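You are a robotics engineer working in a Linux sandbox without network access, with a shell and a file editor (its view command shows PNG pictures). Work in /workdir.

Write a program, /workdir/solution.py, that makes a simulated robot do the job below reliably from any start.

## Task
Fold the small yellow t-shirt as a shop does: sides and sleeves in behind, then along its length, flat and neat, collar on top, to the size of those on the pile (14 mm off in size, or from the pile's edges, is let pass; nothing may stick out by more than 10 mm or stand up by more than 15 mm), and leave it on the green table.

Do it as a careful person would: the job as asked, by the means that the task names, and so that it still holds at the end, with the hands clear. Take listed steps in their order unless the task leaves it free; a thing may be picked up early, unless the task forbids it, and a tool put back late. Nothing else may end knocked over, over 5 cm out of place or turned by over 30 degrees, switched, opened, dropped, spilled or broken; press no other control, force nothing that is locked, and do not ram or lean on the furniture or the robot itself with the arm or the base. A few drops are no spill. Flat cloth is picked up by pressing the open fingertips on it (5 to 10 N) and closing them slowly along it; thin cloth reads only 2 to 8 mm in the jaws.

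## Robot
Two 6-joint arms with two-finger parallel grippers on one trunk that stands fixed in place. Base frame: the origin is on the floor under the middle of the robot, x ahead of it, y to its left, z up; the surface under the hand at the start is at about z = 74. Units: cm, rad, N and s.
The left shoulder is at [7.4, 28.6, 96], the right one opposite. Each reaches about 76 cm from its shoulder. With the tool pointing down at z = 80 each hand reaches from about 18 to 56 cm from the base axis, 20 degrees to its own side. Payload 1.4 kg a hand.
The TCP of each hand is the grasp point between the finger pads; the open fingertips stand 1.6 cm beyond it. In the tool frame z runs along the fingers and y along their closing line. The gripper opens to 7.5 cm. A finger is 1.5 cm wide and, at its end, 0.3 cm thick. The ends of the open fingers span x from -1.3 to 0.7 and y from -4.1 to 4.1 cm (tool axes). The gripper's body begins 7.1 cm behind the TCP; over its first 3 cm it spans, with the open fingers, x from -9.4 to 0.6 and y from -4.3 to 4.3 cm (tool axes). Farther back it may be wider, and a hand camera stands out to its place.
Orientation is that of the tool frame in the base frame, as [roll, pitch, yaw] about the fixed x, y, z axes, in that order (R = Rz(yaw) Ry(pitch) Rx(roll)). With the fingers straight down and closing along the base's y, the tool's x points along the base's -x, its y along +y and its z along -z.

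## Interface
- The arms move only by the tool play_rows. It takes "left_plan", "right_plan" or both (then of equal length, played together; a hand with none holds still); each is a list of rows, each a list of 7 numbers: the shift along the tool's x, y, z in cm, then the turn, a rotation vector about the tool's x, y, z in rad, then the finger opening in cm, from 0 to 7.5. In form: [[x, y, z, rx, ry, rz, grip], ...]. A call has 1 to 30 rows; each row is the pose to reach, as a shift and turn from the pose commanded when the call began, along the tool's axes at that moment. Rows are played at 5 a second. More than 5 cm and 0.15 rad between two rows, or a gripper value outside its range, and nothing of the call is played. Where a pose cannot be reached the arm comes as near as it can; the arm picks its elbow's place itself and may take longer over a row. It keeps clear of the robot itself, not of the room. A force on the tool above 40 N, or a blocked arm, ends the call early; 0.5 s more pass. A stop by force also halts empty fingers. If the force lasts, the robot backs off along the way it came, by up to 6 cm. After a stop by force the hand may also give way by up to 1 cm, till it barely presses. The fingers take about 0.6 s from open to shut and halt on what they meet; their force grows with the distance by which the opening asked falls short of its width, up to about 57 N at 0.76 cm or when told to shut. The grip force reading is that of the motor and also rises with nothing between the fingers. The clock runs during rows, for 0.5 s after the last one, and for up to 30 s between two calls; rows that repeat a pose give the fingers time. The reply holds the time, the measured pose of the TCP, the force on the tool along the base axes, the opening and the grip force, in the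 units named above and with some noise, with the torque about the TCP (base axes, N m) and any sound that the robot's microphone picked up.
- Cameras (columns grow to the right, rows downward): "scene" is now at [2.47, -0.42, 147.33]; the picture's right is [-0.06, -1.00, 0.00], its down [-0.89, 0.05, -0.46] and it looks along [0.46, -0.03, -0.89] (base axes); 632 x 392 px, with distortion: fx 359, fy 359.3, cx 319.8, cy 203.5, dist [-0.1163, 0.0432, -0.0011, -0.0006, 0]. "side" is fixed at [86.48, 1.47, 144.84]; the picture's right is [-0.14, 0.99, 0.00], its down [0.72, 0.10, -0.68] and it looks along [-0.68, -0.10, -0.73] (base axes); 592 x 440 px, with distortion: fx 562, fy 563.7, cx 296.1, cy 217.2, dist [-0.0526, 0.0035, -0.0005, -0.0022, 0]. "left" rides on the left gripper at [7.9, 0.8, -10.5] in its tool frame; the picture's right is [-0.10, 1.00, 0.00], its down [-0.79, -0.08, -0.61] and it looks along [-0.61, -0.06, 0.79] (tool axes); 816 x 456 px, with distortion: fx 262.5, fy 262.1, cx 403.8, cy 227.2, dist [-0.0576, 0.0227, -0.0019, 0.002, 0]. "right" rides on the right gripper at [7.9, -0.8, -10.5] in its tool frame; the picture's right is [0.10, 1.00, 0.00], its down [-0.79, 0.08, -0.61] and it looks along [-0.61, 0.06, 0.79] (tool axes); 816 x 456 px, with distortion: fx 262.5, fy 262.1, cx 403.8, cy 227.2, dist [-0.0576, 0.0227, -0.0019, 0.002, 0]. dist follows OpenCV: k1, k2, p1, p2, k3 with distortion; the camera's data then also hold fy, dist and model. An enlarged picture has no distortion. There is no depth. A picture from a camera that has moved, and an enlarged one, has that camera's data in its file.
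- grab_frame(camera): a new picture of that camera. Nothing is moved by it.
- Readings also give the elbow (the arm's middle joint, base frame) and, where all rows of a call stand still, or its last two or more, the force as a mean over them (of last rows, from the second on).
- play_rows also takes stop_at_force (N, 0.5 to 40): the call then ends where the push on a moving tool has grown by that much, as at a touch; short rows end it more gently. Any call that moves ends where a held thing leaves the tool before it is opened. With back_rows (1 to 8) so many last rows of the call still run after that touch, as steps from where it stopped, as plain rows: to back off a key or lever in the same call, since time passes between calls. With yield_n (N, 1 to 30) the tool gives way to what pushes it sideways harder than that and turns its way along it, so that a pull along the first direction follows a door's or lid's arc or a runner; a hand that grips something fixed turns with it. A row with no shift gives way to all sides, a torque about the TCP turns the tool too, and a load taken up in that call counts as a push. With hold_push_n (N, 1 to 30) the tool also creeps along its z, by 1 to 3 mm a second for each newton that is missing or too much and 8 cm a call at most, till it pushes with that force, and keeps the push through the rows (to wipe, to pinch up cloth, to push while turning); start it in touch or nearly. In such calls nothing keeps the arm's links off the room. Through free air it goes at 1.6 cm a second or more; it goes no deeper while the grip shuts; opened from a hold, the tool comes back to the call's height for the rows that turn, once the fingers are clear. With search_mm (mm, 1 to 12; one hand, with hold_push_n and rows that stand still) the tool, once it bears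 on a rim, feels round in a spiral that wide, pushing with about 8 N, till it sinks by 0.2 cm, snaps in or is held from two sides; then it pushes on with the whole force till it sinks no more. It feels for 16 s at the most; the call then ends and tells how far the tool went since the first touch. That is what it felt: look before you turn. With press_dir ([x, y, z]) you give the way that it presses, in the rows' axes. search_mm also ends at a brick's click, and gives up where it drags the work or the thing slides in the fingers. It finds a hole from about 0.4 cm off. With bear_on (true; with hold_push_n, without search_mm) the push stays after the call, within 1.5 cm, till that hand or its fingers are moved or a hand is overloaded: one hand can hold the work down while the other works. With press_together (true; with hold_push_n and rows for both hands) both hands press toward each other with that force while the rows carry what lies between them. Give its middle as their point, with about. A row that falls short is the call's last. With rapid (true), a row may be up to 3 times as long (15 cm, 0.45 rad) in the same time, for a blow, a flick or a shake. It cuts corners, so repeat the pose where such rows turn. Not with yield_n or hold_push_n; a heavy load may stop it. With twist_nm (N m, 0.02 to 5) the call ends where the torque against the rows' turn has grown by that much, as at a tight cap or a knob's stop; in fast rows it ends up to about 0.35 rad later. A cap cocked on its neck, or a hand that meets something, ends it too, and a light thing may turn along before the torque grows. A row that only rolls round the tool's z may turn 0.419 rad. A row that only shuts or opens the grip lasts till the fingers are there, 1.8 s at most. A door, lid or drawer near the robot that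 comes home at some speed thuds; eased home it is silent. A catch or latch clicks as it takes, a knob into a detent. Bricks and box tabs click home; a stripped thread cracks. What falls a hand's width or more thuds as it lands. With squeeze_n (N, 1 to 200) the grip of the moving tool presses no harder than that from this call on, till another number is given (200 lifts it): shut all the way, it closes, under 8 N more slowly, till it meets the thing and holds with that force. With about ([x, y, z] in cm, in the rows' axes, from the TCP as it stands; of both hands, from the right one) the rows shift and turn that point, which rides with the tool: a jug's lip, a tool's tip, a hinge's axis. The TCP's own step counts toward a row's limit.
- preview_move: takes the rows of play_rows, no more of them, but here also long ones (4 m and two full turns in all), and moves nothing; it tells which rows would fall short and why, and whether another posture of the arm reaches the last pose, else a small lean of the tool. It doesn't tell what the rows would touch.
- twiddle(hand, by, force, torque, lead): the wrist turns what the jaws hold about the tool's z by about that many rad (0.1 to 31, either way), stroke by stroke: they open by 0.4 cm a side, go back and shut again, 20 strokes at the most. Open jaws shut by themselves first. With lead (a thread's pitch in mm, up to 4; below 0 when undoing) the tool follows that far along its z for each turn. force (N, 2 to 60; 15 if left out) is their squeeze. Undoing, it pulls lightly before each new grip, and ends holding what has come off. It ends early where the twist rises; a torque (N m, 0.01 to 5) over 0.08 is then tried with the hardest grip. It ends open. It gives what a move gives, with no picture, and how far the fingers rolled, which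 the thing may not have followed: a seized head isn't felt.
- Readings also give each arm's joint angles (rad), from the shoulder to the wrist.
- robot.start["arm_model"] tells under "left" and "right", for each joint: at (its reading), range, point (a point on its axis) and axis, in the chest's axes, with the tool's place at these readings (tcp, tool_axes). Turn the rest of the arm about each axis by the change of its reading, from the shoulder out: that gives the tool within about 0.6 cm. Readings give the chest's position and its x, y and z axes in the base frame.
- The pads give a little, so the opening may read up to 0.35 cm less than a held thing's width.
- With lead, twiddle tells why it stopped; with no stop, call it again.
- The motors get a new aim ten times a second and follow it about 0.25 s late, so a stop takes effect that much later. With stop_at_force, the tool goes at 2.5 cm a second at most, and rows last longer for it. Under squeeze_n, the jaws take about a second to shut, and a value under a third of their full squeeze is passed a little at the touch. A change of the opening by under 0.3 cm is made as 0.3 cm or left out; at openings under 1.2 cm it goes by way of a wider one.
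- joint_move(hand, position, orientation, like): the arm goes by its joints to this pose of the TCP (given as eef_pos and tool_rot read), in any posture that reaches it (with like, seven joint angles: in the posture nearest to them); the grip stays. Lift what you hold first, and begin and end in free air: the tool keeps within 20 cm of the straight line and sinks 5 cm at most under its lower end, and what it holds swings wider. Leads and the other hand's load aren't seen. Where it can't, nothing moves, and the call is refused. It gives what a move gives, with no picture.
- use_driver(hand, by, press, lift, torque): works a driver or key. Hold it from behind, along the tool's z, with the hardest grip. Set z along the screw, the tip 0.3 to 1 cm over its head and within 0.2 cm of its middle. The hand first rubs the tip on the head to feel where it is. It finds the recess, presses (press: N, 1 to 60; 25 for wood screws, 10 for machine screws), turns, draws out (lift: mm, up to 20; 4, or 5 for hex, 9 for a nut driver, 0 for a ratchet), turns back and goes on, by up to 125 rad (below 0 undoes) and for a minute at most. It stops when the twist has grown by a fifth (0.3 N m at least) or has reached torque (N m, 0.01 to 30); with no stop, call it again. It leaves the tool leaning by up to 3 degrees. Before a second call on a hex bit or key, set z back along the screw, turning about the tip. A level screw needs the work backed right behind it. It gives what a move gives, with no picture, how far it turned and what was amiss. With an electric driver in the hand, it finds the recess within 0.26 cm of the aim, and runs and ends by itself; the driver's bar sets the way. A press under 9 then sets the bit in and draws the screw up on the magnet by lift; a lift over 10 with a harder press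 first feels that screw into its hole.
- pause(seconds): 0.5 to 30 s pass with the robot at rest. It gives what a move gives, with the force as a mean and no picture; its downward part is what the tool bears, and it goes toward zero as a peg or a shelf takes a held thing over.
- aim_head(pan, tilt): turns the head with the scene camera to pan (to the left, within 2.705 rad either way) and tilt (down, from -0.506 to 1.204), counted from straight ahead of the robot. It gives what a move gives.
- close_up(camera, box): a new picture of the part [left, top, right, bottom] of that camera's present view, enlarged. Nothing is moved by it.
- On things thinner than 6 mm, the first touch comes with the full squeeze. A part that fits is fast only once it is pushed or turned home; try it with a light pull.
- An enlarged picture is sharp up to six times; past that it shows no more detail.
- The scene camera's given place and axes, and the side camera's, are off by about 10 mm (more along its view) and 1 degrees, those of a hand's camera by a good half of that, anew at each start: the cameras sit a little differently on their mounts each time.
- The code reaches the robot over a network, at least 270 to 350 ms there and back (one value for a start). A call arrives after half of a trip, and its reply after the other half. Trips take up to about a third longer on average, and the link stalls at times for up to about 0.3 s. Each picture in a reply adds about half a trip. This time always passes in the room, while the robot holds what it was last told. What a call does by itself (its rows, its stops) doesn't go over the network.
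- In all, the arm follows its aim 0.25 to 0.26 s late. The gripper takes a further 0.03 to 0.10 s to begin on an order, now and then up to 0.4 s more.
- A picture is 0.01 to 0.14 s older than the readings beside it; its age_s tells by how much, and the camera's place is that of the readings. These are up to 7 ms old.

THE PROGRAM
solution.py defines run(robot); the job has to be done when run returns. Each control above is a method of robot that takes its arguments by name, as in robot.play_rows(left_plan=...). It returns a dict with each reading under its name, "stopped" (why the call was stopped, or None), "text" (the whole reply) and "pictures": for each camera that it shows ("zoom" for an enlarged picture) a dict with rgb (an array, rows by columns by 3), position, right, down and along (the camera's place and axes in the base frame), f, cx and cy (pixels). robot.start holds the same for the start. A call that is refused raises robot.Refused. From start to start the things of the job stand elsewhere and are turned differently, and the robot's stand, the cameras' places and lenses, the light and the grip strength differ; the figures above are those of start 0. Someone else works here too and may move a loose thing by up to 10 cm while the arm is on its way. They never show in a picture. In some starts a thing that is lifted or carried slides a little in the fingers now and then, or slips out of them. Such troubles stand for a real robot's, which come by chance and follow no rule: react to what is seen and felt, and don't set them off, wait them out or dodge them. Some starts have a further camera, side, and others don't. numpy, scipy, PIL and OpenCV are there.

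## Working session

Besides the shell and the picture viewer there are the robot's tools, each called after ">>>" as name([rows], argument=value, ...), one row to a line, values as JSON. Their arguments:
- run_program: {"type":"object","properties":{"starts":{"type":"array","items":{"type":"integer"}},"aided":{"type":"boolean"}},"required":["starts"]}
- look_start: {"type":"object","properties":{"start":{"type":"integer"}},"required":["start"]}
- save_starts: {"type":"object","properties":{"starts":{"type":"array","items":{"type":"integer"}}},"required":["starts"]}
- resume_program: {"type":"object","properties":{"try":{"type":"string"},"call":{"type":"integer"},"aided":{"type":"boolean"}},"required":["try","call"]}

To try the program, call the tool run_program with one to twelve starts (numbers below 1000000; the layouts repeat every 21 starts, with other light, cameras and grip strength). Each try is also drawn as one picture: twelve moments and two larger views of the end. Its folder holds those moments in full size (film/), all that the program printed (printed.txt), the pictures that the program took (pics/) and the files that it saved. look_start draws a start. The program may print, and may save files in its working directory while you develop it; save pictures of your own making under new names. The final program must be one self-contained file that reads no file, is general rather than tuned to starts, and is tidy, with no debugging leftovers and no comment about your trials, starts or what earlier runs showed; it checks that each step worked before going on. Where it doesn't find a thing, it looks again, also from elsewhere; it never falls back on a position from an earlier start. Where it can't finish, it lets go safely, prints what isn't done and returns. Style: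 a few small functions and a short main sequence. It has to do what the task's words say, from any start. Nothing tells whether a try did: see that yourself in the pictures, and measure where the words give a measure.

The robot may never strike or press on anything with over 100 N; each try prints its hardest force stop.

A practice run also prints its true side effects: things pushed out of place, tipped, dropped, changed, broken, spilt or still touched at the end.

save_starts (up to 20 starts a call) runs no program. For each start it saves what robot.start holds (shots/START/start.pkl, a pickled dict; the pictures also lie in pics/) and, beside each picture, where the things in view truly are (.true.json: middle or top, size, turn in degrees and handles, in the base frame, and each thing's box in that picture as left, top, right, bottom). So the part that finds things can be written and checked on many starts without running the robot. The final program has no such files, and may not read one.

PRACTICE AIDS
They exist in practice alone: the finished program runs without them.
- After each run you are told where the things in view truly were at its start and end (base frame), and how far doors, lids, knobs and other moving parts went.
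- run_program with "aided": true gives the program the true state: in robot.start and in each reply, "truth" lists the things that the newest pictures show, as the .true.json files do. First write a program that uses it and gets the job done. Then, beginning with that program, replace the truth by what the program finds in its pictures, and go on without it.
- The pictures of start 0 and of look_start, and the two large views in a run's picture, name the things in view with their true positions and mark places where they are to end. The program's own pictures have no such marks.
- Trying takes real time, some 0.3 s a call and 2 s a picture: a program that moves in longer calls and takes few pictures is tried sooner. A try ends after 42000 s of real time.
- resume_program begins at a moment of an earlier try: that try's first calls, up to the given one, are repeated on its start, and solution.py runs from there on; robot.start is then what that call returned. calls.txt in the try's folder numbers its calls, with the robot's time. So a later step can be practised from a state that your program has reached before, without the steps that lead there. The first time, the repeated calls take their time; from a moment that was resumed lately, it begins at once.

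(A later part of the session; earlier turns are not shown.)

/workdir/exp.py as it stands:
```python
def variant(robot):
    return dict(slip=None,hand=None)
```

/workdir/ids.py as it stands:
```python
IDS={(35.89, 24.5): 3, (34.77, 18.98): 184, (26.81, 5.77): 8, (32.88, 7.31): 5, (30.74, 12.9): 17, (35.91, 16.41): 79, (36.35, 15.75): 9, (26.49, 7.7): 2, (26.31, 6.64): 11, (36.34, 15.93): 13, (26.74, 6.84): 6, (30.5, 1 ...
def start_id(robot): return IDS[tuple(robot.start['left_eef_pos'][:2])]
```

View /workdir/tmp/a.png

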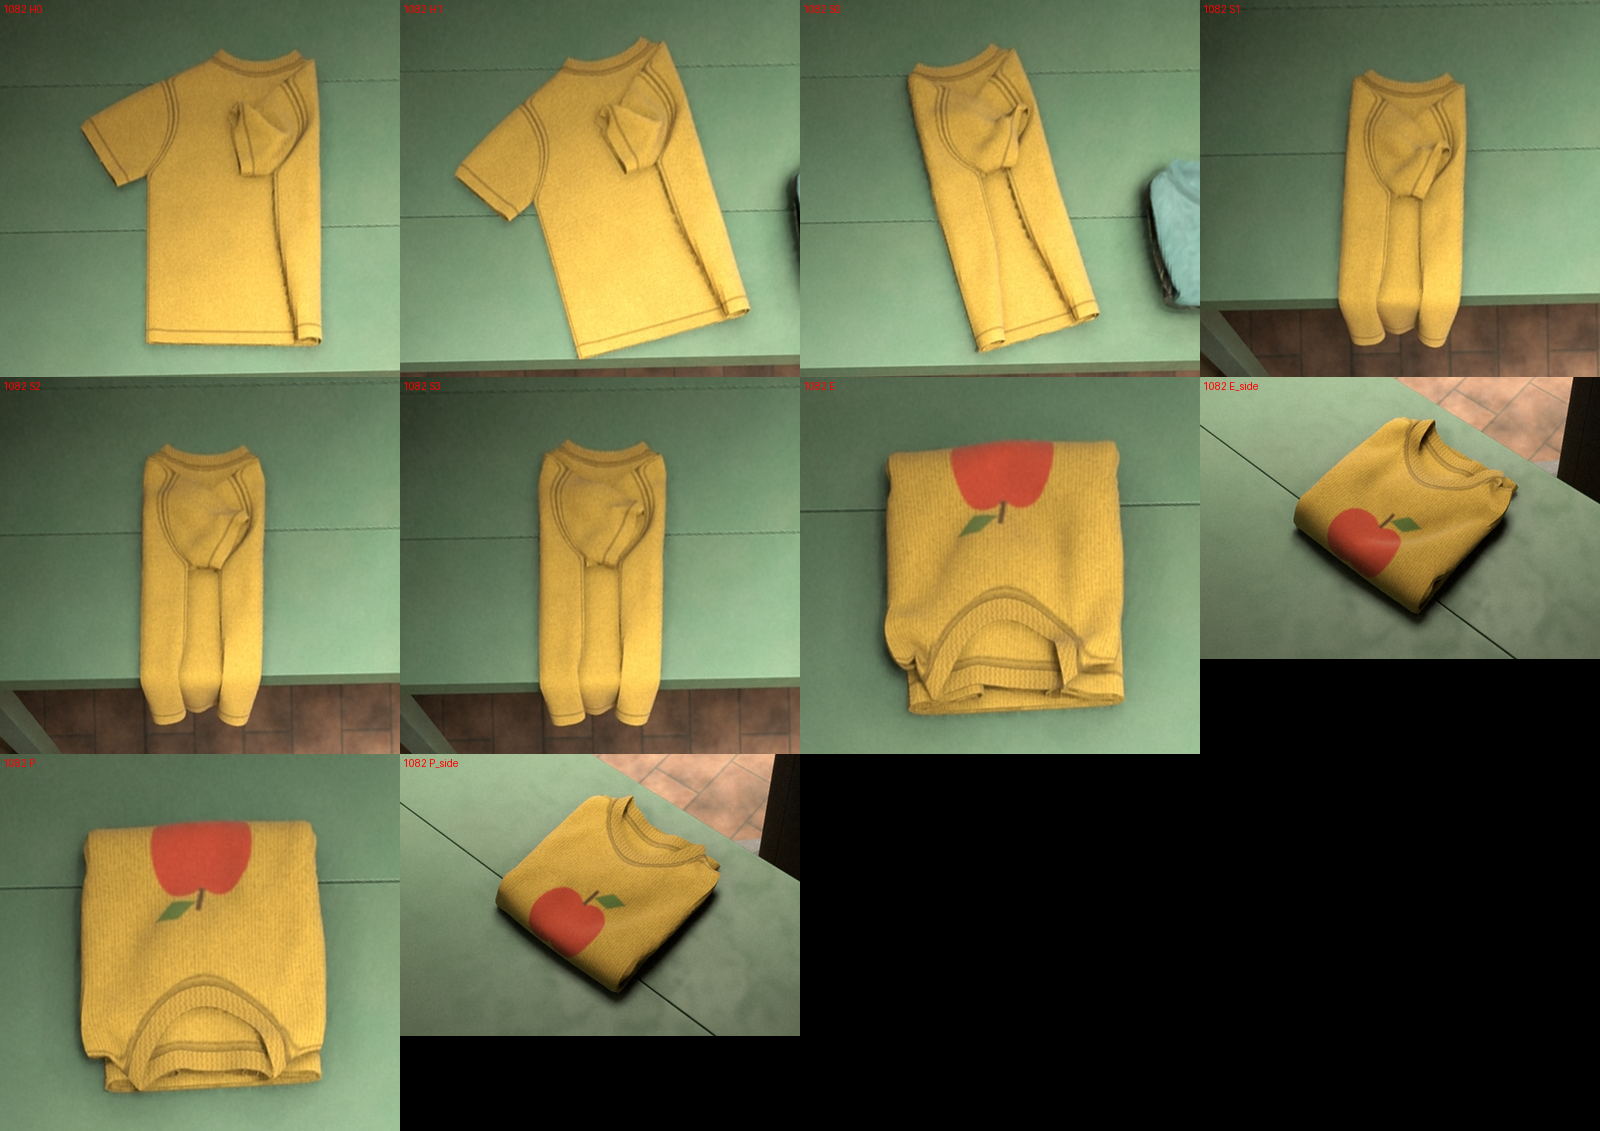

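```bash
cd /workdir && cat mk.sh && wc -l final.py dev.py
```

```text
#!/bin/bash
cd /workdir
if [ "$1" = dev ]; then cat final.py dev.py ids.py exp.py > solution.py; else grep -v '#DEV$' final.py > solution.py; fi
python3 -m py_compile solution.py
  914 final.py
   70 dev.py
  984 total
```

```bash
cd /workdir && sed -n 1,420p final.py
```

```text
"""Fold the small yellow t-shirt to the size of those on the pile.

The shirt lies back up, its hem toward the robot. It is slid square and within reach, the right hand folds in
one side and then the other by the sleeve, and both hands bring the shoulders over onto the hem. Before each step
the head camera tells how far the job has got. Near the cloth the hand cameras correct the arms' own readings.

Lengths are in cm. On the shirt, `a` runs from the hem to the collar and `s` from the middle line to the left.
"""
import cv2
import numpy as np
from scipy.ndimage import median_filter
from scipy.optimize import least_squares
from scipy.spatial import cKDTree
from scipy.spatial.transform import Rotation as Rot

TABLE = 74.0
UP = np.array([0.0, 0.0, 1.0])
LEVEL = np.array([1.0, 1.0, 0.0])
SIDE = {'left': 1, 'right': -1}
BASE = {'left': np.array([6.0, 30.0]), 'right': np.array([6.0, -30.0])}
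PARK = {'left': ([30, 24, 96], -0.2), 'right': ([18, -54, 96], -1.0)}
TIP = np.array([0.5, 0.0, 1.6])         # where the fingertips touch, in the tool's axes
EMPTY = 0.015                           # shut jaws that read less hold no cloth
SWING = 1.2                             # seconds for which an arm may swing on after a move

HALF_SHIRT = [(0, 0), (0, 13.45), (20.45, 13.6), (19.2, 17.2), (26.3, 21.7), (27.1, 21.3), (31.2, 14.3),
              (34.9, 5.9), (35.9, 4.7), (34.9, 2.4), (34.65, 0)]
LENGTH, SHOULDER = 35.9, 34.4           # from the hem to the collar's tips, and to the folded shoulders' corners
PILE_SIZE = np.array([17.8, 16.3])      # length and width of a folded shirt
LEEWAY = 1.4
FOLD_LINE = 7.35                        # the side folds spread a little under the last fold
FLAT, ONE_SIDE, STRIP, FOLDED = range(4)
WEIGHT = {FLAT: ((17.4, 0), 11.4), ONE_SIDE: ((18.0, 2.3), 11.4), STRIP: ((17.3, 0), 9.6)}  # centre, radius of gyration


class Upset(Exception):
    """A step went wrong; it can be begun again after a new look."""


class Failed(Exception):
    """The job can't be finished."""


# ---------------------------------------------------------------- geometry

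class Frame:
    """Where the shirt lies: the middle of its hem, and its heading."""

    def __init__(self, x, y, heading):
        self.origin, self.heading = np.array([x, y, TABLE]), heading
        self.u = np.array([np.cos(heading), np.sin(heading), 0])
        self.v = np.array([-np.sin(heading), np.cos(heading), 0])

    def __call__(self, a, s, height=0):
        return self.origin + a * self.u + s * self.v + height * UP

    def local(self, points):
        return (points[..., :2] - self.origin[:2]) @ np.c_[self.u[:2], self.v[:2]]

    def numbers(self):
        return np.r_[self.origin[:2], self.heading]

    def toward(self, other, part, pivot):
        """The frame part of the way to another, the shirt's point `pivot` going straight."""
        heading = self.heading + (other.heading - self.heading) * part
        return frame_through(self(*pivot) * (1 - part) + other(*pivot) * part, pivot, heading)


def frame_through(place, point, heading):
    """The frame that has the shirt's point (a, s) at this place."""
    return Frame(*(place[:2] - Frame(0, 0, heading)(*point)[:2]), heading)


def stage_outlines():
    """Close points (a, s) on the shirt's outline at each stage of the job."""
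    corners = np.array(HALF_SHIRT + [(a, -s) for a, s in HALF_SHIRT[-2::-1]])
    flat = np.vstack([np.linspace(p, q, int(np.linalg.norm(q - p) * 10), endpoint=False)
                      for p, q in zip(corners[:-1], corners[1:])])
    length, half = PILE_SIZE[0] + 0.7, PILE_SIZE[1] / 2
    limits = {FLAT: (LENGTH, -99, 99), ONE_SIDE: (LENGTH, -FOLD_LINE, 99), STRIP: (LENGTH, -FOLD_LINE, FOLD_LINE),
              FOLDED: (length, -half, half)}
    return {stage: np.unique(np.clip(flat, [0, right], [top, left]).round(1), axis=0)
            for stage, (top, right, left) in limits.items()}


SHAPES = stage_outlines()


def tool(heading, tilt):
    """The tool pointing down, tilted so that the fingers point out along `heading` and their tips stay level."""
    return Rot.from_euler('ZY', [heading, -tilt]) * Rot.from_matrix(np.diag([-1.0, 1.0, -1.0]))


def reach_margin(hand, tip, turn):
    """How far the arm is from being stretched or at its wrist's stop, and the normal of the arm's plane."""
    wrist = tip + turn.apply([-4.39, 0, -16.64] - TIP)
    out = np.r_[wrist[:2] - BASE[hand], 0]
    radius = np.linalg.norm(out)
    fingers = turn.apply(UP)
    link = np.arctan2(fingers @ out / radius, fingers[2]) % (2 * np.pi)
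    x, y = radius - 2 - 7.4 * np.sin(link), wrist[2] - 96 - 7.4 * np.cos(link)
    span = np.hypot(x, y)
    forearm = np.arctan2(x, y) + np.arccos(np.clip((span ** 2 + 25.23 ** 2 - 26.4 ** 2) / (2 * span * 25.23), -1, 1))
    return min((50.6 - span) / 10, 1.72 - link + forearm), np.cross(out / radius, UP)


def eased(hand, tip, turn):
    """This turn of the tool, leant outward no more than it takes to reach the point."""
    normal = reach_margin(hand, tip, turn)[1]
    for lean in np.arange(0, 0.9, 0.02):
        leant = Rot.from_rotvec(normal * lean) * turn
        if reach_margin(hand, tip, leant)[0] >= 0:
            break
    return leant


def least_tilt(hand, tip, heading, lean=Rot.identity(), most=0.6):
    """The least tilt of the tool at which the arm reaches this point with ease."""
    for tilt in np.arange(0.1, most + 0.01, 0.05):
        if reach_margin(hand, tip, lean * tool(heading, tilt))[0] > 0.08:
            break
    return tilt


# ---------------------------------------------------------------- pictures

def lens(pic):
    matrix = np.array([[pic['f'], 0, pic['cx']], [0, pic.get('fy', pic['f']), pic['cy']], [0, 0, 1.0]])
    return matrix, np.zeros(5) if pic.get('dist') is None else np.array(pic['dist'], float)


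def project(pic, points):
    """The pixels at which points of the room show."""
    d = (np.asarray(points, float) - pic['position']) @ np.c_[pic['right'], pic['down'], pic['along']]
    matrix, (k1, k2, p1, p2, _) = lens(pic)
    x, y = d[..., 0] / d[..., 2], d[..., 1] / d[..., 2]
    r = np.minimum(x * x + y * y, 4)
    gain = 1 + k1 * r + k2 * r * r
    x, y = x * gain + 2 * p1 * x * y + p2 * (r + 2 * x * x), y * gain + p1 * (r + 2 * y * y) + 2 * p2 * x * y
    return np.stack([x, y, np.ones_like(x)], -1) @ matrix[:2].T


def rays(pic, pixels):
    """The unit rays through these pixels."""
    if not len(pixels):
        return np.zeros((0, 3))
    xy = cv2.undistortPoints(np.asarray(pixels, float).reshape(-1, 1, 2), *lens(pic)).reshape(-1, 2)
    d = xy[:, :1] * pic['right'] + xy[:, 1:] * pic['down'] + pic['along']
    return d / np.linalg.norm(d, axis=1, keepdims=True)


def hit(eye, directions, height):
    """Where rays meet the level plane at this height over the table."""
    return (eye + directions * (TABLE + height - eye[2]) / np.minimum(directions[:, 2:], -1e-3))[:, :2]


def shifted(pic, pivot, error):
    """The picture with its camera turned about a pivot by error[3:] and shifted by error[:3]."""
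    turn = Rot.from_rotvec(error[3:])
    return {**pic, 'position': pivot + error[:3] + turn.apply(pic['position'] - pivot),
            **{axis: turn.apply(pic[axis]) for axis in ('right', 'down', 'along')}}


def edge_pixels(pic, gap=8, whole=False):
    """Pixels where yellow cloth borders on the green table; with `whole`, those of the biggest piece alone."""
    r, g, b = cv2.split(cv2.GaussianBlur(pic['rgb'].astype(np.float32), (0, 0), 1.0) + 1)
    red, blue, lit = np.log(r / g), np.log(b / g), np.maximum(r, g) > 32
    table = lit & (red < -0.07) & (blue < -0.08)
    red0, blue0 = (np.median(red[table]), np.median(blue[table])) if table.sum() > 200 else (-0.2, -0.27)
    red, blue = red - red0, blue - blue0

    def clean(mask, size):
        return cv2.morphologyEx((lit & mask).astype(np.uint8), cv2.MORPH_OPEN, np.ones((size, size), np.uint8))

    yellow = clean((red > 0.2) & (blue < -0.25), 3)
    border = cv2.dilate(clean((red < 0.1) & (blue > -0.15) & (blue < 0.12), 2), np.ones((2 * gap + 1,) * 2, np.uint8))
    border[:3] = border[-3:] = border[:, :3] = border[:, -3:] = 0
    contours = cv2.findContours(yellow, cv2.RETR_EXTERNAL, cv2.CHAIN_APPROX_NONE)[0]
    pieces = [c[border[c[:, 0, 1], c[:, 0, 0]] > 0, 0] for c in contours if cv2.contourArea(c) > 400]
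    pieces.append(np.zeros((0, 2), int))
    return max(pieces, key=len) if whole else np.vstack(pieces)


def outline(pic, height=0.4, whole=False):
    """The cloth's edge as points (x, y), taken to lie at this height over the table."""
    return hit(pic['position'], rays(pic, edge_pixels(pic, whole=whole)), height)


def thinned(points, count):
    return points[::max(1, len(points) // count)]


def fit(points, shape, guess):
    """The frame near `guess` that lays a shape on the points, and the share of them that it explains."""
    if len(points) < 20 or len(shape) < 20:
        return guess, 0.0
    tree, points, x = cKDTree(shape), thinned(points, 300), guess.numbers()

    def misses(x):
        return tree.query(Frame(*x).local(points))[0]

    for scale in (1.5, 0.6, 0.25):
        x = least_squares(misses, x, loss='cauchy', f_scale=scale, x_scale=[1, 1, 0.05], max_nfev=25).x
    return Frame(*x), float((misses(x) < 0.5).mean())


def recognise(points, edge, stages):
    """Of these stages, the one whose outline is most like the points: how like (0 to 1), the stage and its frame."""
    found = []
    for stage in stages if len(points) >= 100 else ():
        shape = SHAPES[stage]
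        for heading in (-0.35, 0, 0.35):
            a, s = Frame(0, 0, heading).local(points).T
            far_end = Frame(0, 0, heading)(a.max(), (s.min() + s.max()) / 2)
            guess = frame_through(far_end, (shape[:, 0].max(), (shape[:, 1].min() + shape[:, 1].max()) / 2), heading)
            frame = fit(points, shape, guess)[0]
            seen, due = frame.local(points), shape[frame.origin[0] + shape @ [frame.u[0], frame.v[0]] > edge + 1]
            if len(due):
                likeness = (cKDTree(shape).query(seen)[0] < 1).mean() * (cKDTree(seen).query(due)[0] < 1).mean()
                found.append((likeness, stage, frame))
    return max(found, key=lambda f: f[0], default=(0, None, None))


def camera_error(pic, pixels, pivot, edge, height, guess, spread, rounds):
    """The shift and turn of a camera (see `shifted`) that lay these pixels on a known edge, and the share that fit."""
    d, tree, arm = thinned(rays(pic, pixels), 250), cKDTree(edge), pic['position'] - pivot

    def misses(x):
        turn = Rot.from_rotvec(x[3:])
        return tree.query(hit(pivot + x[:3] + turn.apply(arm), turn.apply(d), height))[0] * np.sqrt(-d[:, 2])

    x = guess
    for scale, weight in rounds:
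        x = least_squares(lambda x: np.r_[np.sqrt(np.log1p((misses(x) / scale) ** 2) * weight / len(d)),
                                          (x - guess) / spread], x, x_scale=spread, max_nfev=30).x
    return x, float((misses(x) < 0.3).mean())


def fingertips(pic, tip, turn, width):
    """The way from a hand's camera to the middle of its fingertips, in the tool's axes; they show narrow and dark."""
    green = cv2.GaussianBlur(pic['rgb'][..., 1].astype(np.float32), (0, 0), 0.7)
    dark = (green < 0.68 * cv2.morphologyEx(green, cv2.MORPH_CLOSE, np.ones((1, 25), np.uint8))).astype(np.uint8)
    given, pixels = turn.inv().apply(tip - pic['position']), []
    for side in (-1, 1):
        u, v = project(pic, tip + turn.apply([0, side * (width / 2 + 0.2), 0])).astype(int) - [36, 32]
        count, labels, stats, _ = cv2.connectedComponentsWithStats(dark[v:v + 80, u:u + 72])
        if count < 2:
            return given
        rows, columns = np.nonzero(labels == 1 + stats[1:, cv2.CC_STAT_AREA].argmax())
        pixels.append([u + columns[rows <= rows.min() + 2].mean(), v + rows.min()])
    d = turn.inv().apply(rays(pic, pixels))
    d /= np.linalg.norm(d[:, [0, 2]], axis=1, keepdims=True)
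    seen = d.mean(0) * (width + 0.5) / (d[1, 1] - d[0, 1])
    return seen if np.linalg.norm(seen - given) < 3 else given


def gripper_mask(pic, tip, turn, width):
    """The part of a hand's picture that its own gripper may hide."""
    mask, w = np.zeros(pic['rgb'].shape[:2], np.uint8), width / 2
    finger = np.array([(0.2, w, 0.2), (0.2, w + 0.5, 0.2), (-2, w, 0), (-8, w, -7), (0.2, w, -8), (0.2, w + 2.4, -7)])
    body = [(x, y, z) for x, z in ((0.3, -7.3), (1, -12)) for y in (-6.5, 6.5)]
    for part in (finger, finger * [1, -1, 1], body):
        cv2.fillConvexPoly(mask, cv2.convexHull(project(pic, tip + turn.apply(part)).astype(np.int32)), 1)
    return cv2.dilate(mask, np.ones((13, 13), np.uint8)) > 0


def table_map(pic, shirt):
    """The x of the table's near edge, and the y of the pile's near side (None where no pile shows)."""
    (hem_x, hem_y), steps = shirt.origin[:2], np.arange(55, -55, -0.25)
    x, y = np.meshgrid(hem_x + 17 + steps, hem_y - 12 + steps, indexing='ij')
    grid = np.stack([x, y, np.full_like(x, TABLE)], -1)
    top = cv2.remap(np.ascontiguousarray(pic['rgb']), project(pic, grid).astype(np.float32), None, cv2.INTER_LINEAR)
    top = cv2.GaussianBlur(top.astype(np.float32), (0, 0), 1.2) + 2
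    red, blue, lit = np.log(top[..., 0] / top[..., 1]), np.log(top[..., 2] / top[..., 1]), top.max(2) > 20
    green = lit & (x > hem_x) & (x < hem_x + 35) & (np.abs(y - hem_y) < 30) & (red < 0)
    red, blue = red - np.median(red[green]), blue - np.median(blue[green])
    table = ((lit & (red < 0.15)) | (blue < -0.25))[x[:, 0] < hem_x + 6][:, np.abs(y[0] - hem_y) < 16]
    edge = x[x[:, 0] < hem_x + 6, 0][np.argmin(median_filter(table.mean(1), 11) > 0.5)] + 1.45
    other = (lit & (blue > 0.11) & (red < 0.1) & (x > edge + 3) & (x < edge + 45) & (y < hem_y)).astype(np.uint8)
    count, labels, stats, _ = cv2.connectedComponentsWithStats(
        cv2.morphologyEx(other, cv2.MORPH_OPEN, np.ones((7, 7), np.uint8)))
    if count < 2:
        return edge, None
    pile = grid[labels == 1 + stats[1:, cv2.CC_STAT_AREA].argmax()]
    return edge, hit(pic['position'], pile - pic['position'], 3.5)[:, 1].max()


# ---------------------------------------------------------------- arms

class Arm:
    """One arm: what it reads, what it was last told, and how far its readings are off."""

    def __init__(self, name, reading):
        self.name, self.side = name, SIDE[name]
        self.offset, self.twist, self.tip_from_camera = np.zeros(3), Rot.identity(), None
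        self.read(reading)
        self.told = (self.tip, self.turn, self.width)

    def read(self, reading):
        self.turn = Rot.from_euler('xyz', reading[self.name + '_tool_rot'])
        self.tip = np.array(reading[self.name + '_eef_pos']) + self.turn.apply(TIP)
        self.width = reading[self.name + '_grip_width']
        self.push = reading[self.name + '_force'][2]

    def place(self):
        """Where the fingertips truly are."""
        return self.tip + self.offset

    def rows(self, poses):
        """The rows for play_rows that lead through these poses (tip, turn, opening)."""
        tip0, turn0, _ = self.told
        back, tcp0 = turn0.inv(), tip0 - turn0.apply(TIP)
        return [np.r_[back.apply(tip - turn.apply(TIP) - tcp0), (back * turn).as_rotvec(),
                      np.clip(width, 0, 7.5)].tolist() for tip, turn, width in poses]


def interpolate(ways, step):
    """Ways of equally many poses, filled in so that no row is longer than `step` or turns too far."""
    filled = [[] for _ in ways]
    for i in range(len(ways[0]) - 1):
        legs = [(way[i], way[i + 1], (way[i][1].inv() * way[i + 1][1]).as_rotvec()) for way in ways]
        count = int(np.ceil(max(max(np.linalg.norm(q[0] - p[0]) / step, np.linalg.norm(turn) / 0.12, 1e-3)
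                                for p, q, turn in legs)))
        for poses, (p, q, turn) in zip(filled, legs):
            poses += [(p[0] + (q[0] - p[0]) * k, p[1] * Rot.from_rotvec(turn * k), p[2] + (q[2] - p[2]) * k)
                      for k in np.arange(1, count + 1) / count]
    return filled


class Bot:
    """The robot, with what it knows of the table and of the shirt."""

    def __init__(self, robot):
        self.robot = robot
        self.arms = self.left, self.right = Arm('left', robot.start), Arm('right', robot.start)
        self.head_pic, self.head_error = None, (np.zeros(3), np.zeros(6))
        self.edge, self.pile = -np.inf, None
        self.stage = self.shirt = self.outline = None

    def play(self, ways, step):
        """Lead arms together through poses (tip, turn, opening) as they read them."""
        ways = {arm: [arm.told] + [(tip, eased(arm.name, tip, turn), width) for tip, turn, width in way]
                for arm, way in ways.items()}
        filled = interpolate(list(ways.values()), step)
        for first in range(0, len(filled[0]), 30):
            parts = {arm: poses[first:first + 30] for arm, poses in zip(ways, filled)}
            reply = self.robot.play_rows(**{arm.name + '_plan': arm.rows(poses) for arm, poses in parts.items()})
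            cut_short = reply['stopped'] or 'out of reach' in reply['text']
            for arm in self.arms:
                arm.read(reply)
            for arm, poses in parts.items():
                arm.told = (arm.tip, arm.turn, poses[-1][2]) if cut_short else poses[-1]
            dev_move(self, parts, reply, cut_short)  #DEV
            if cut_short:
                return

    def go(self, ways, step=3.0, fine=False):
        """Lead arms through true poses (tip, turn[, opening]); `fine` makes up for their present lag."""
        told = {}
        for arm, way in ways.items():
            shift, width = (arm.told[0] - arm.tip if fine else 0) - arm.offset, arm.told[2]
            told[arm] = []
            for tip, turn, *opening in way:
                width = opening[0] if opening else width
                told[arm].append((np.asarray(tip, float) + shift, arm.twist.inv() * turn, width))
        self.play(told, step)

    def by(self, ways, step=3.0):
        """Lead arms through (shift, opening), counted from what they were last told."""
        self.play({arm: [(arm.told[0] + shift, arm.told[1], width) for shift, width in way]
                   for arm, way in ways.items()}, step)

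    def settle(self, poses):
        """Bring arms closely to true poses, against their joints' friction."""
        for _ in range(2):
            if poses:
                self.go({arm: [pose] for arm, pose in poses.items()}, 1.0, fine=True)
            poses = {arm: pose for arm, pose in poses.items()
                     if np.linalg.norm((arm.place() - pose[0]) * [1, 1, 0.5]) >= 0.3}

    def park(self):
        self.go({arm: [(PARK[arm.name][0], tool(PARK[arm.name][1], 0))] for arm in self.arms}, 4.5)

    def grab(self, camera):
        return self.robot.grab_frame(camera=camera)['pictures'][camera]

    def zoom(self, centre, half=26):
        """An enlarged picture from the head of a square of the table."""
        corners = project(self.head_pic, [[centre[0] + i * half, centre[1] + j * half, TABLE]
                                          for i in (-1, 1) for j in (-1, 1)])
        size = np.array(self.head_pic['rgb'].shape[1::-1])
        box = np.r_[np.clip(corners.min(0), 0, size - 20), np.clip(corners.max(0), 20, size)].astype(int)
        reply = self.robot.close_up(camera='scene', box=box.tolist())
        dev_zoom(self, reply, centre, half)  #DEV
        return shifted(reply['pictures']['zoom'], *self.head_error)

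    def view(self, frame):
        """What shows of the shirt's outline while the hands are at work."""
        points = outline(self.zoom(frame(17, 0)))
        return points[np.linalg.norm(points - frame(17, 0)[:2], axis=1) < 36]

    def unmoved(self):
        """Whether the head still sees the shirt where it last did."""
        points = self.view(self.shirt)
        return len(points) > 50 and (cKDTree(self.outline).query(points)[0] < 1).mean() > 0.7

    def sight(self, arm, within=32, touching=False):
        """Correct an arm's readings by the shirt's outline in its camera; touching, only tell where the tips are."""
        if not touching:
            self.robot.pause(seconds=SWING)
        pic, first = self.grab(arm.name), arm.tip_from_camera is None
        if first:
            arm.tip_from_camera = fingertips(pic, arm.tip, arm.turn, arm.width)
            log('   tipv', arm.name, arm.tip_from_camera)  #DEV
        tip = pic['position'] + arm.turn.apply(arm.tip_from_camera)
        guess = np.r_[arm.place() - tip, arm.twist.as_rotvec()]
        spread = np.array([1, 1, 0.75, 0.03, 0.03, 0.03]) * (2 if first else 1)
        if touching:
            guess[2], spread[2] = TABLE + 0.1 - tip[2], 0.1
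        pixels = edge_pixels(pic, gap=18)
```

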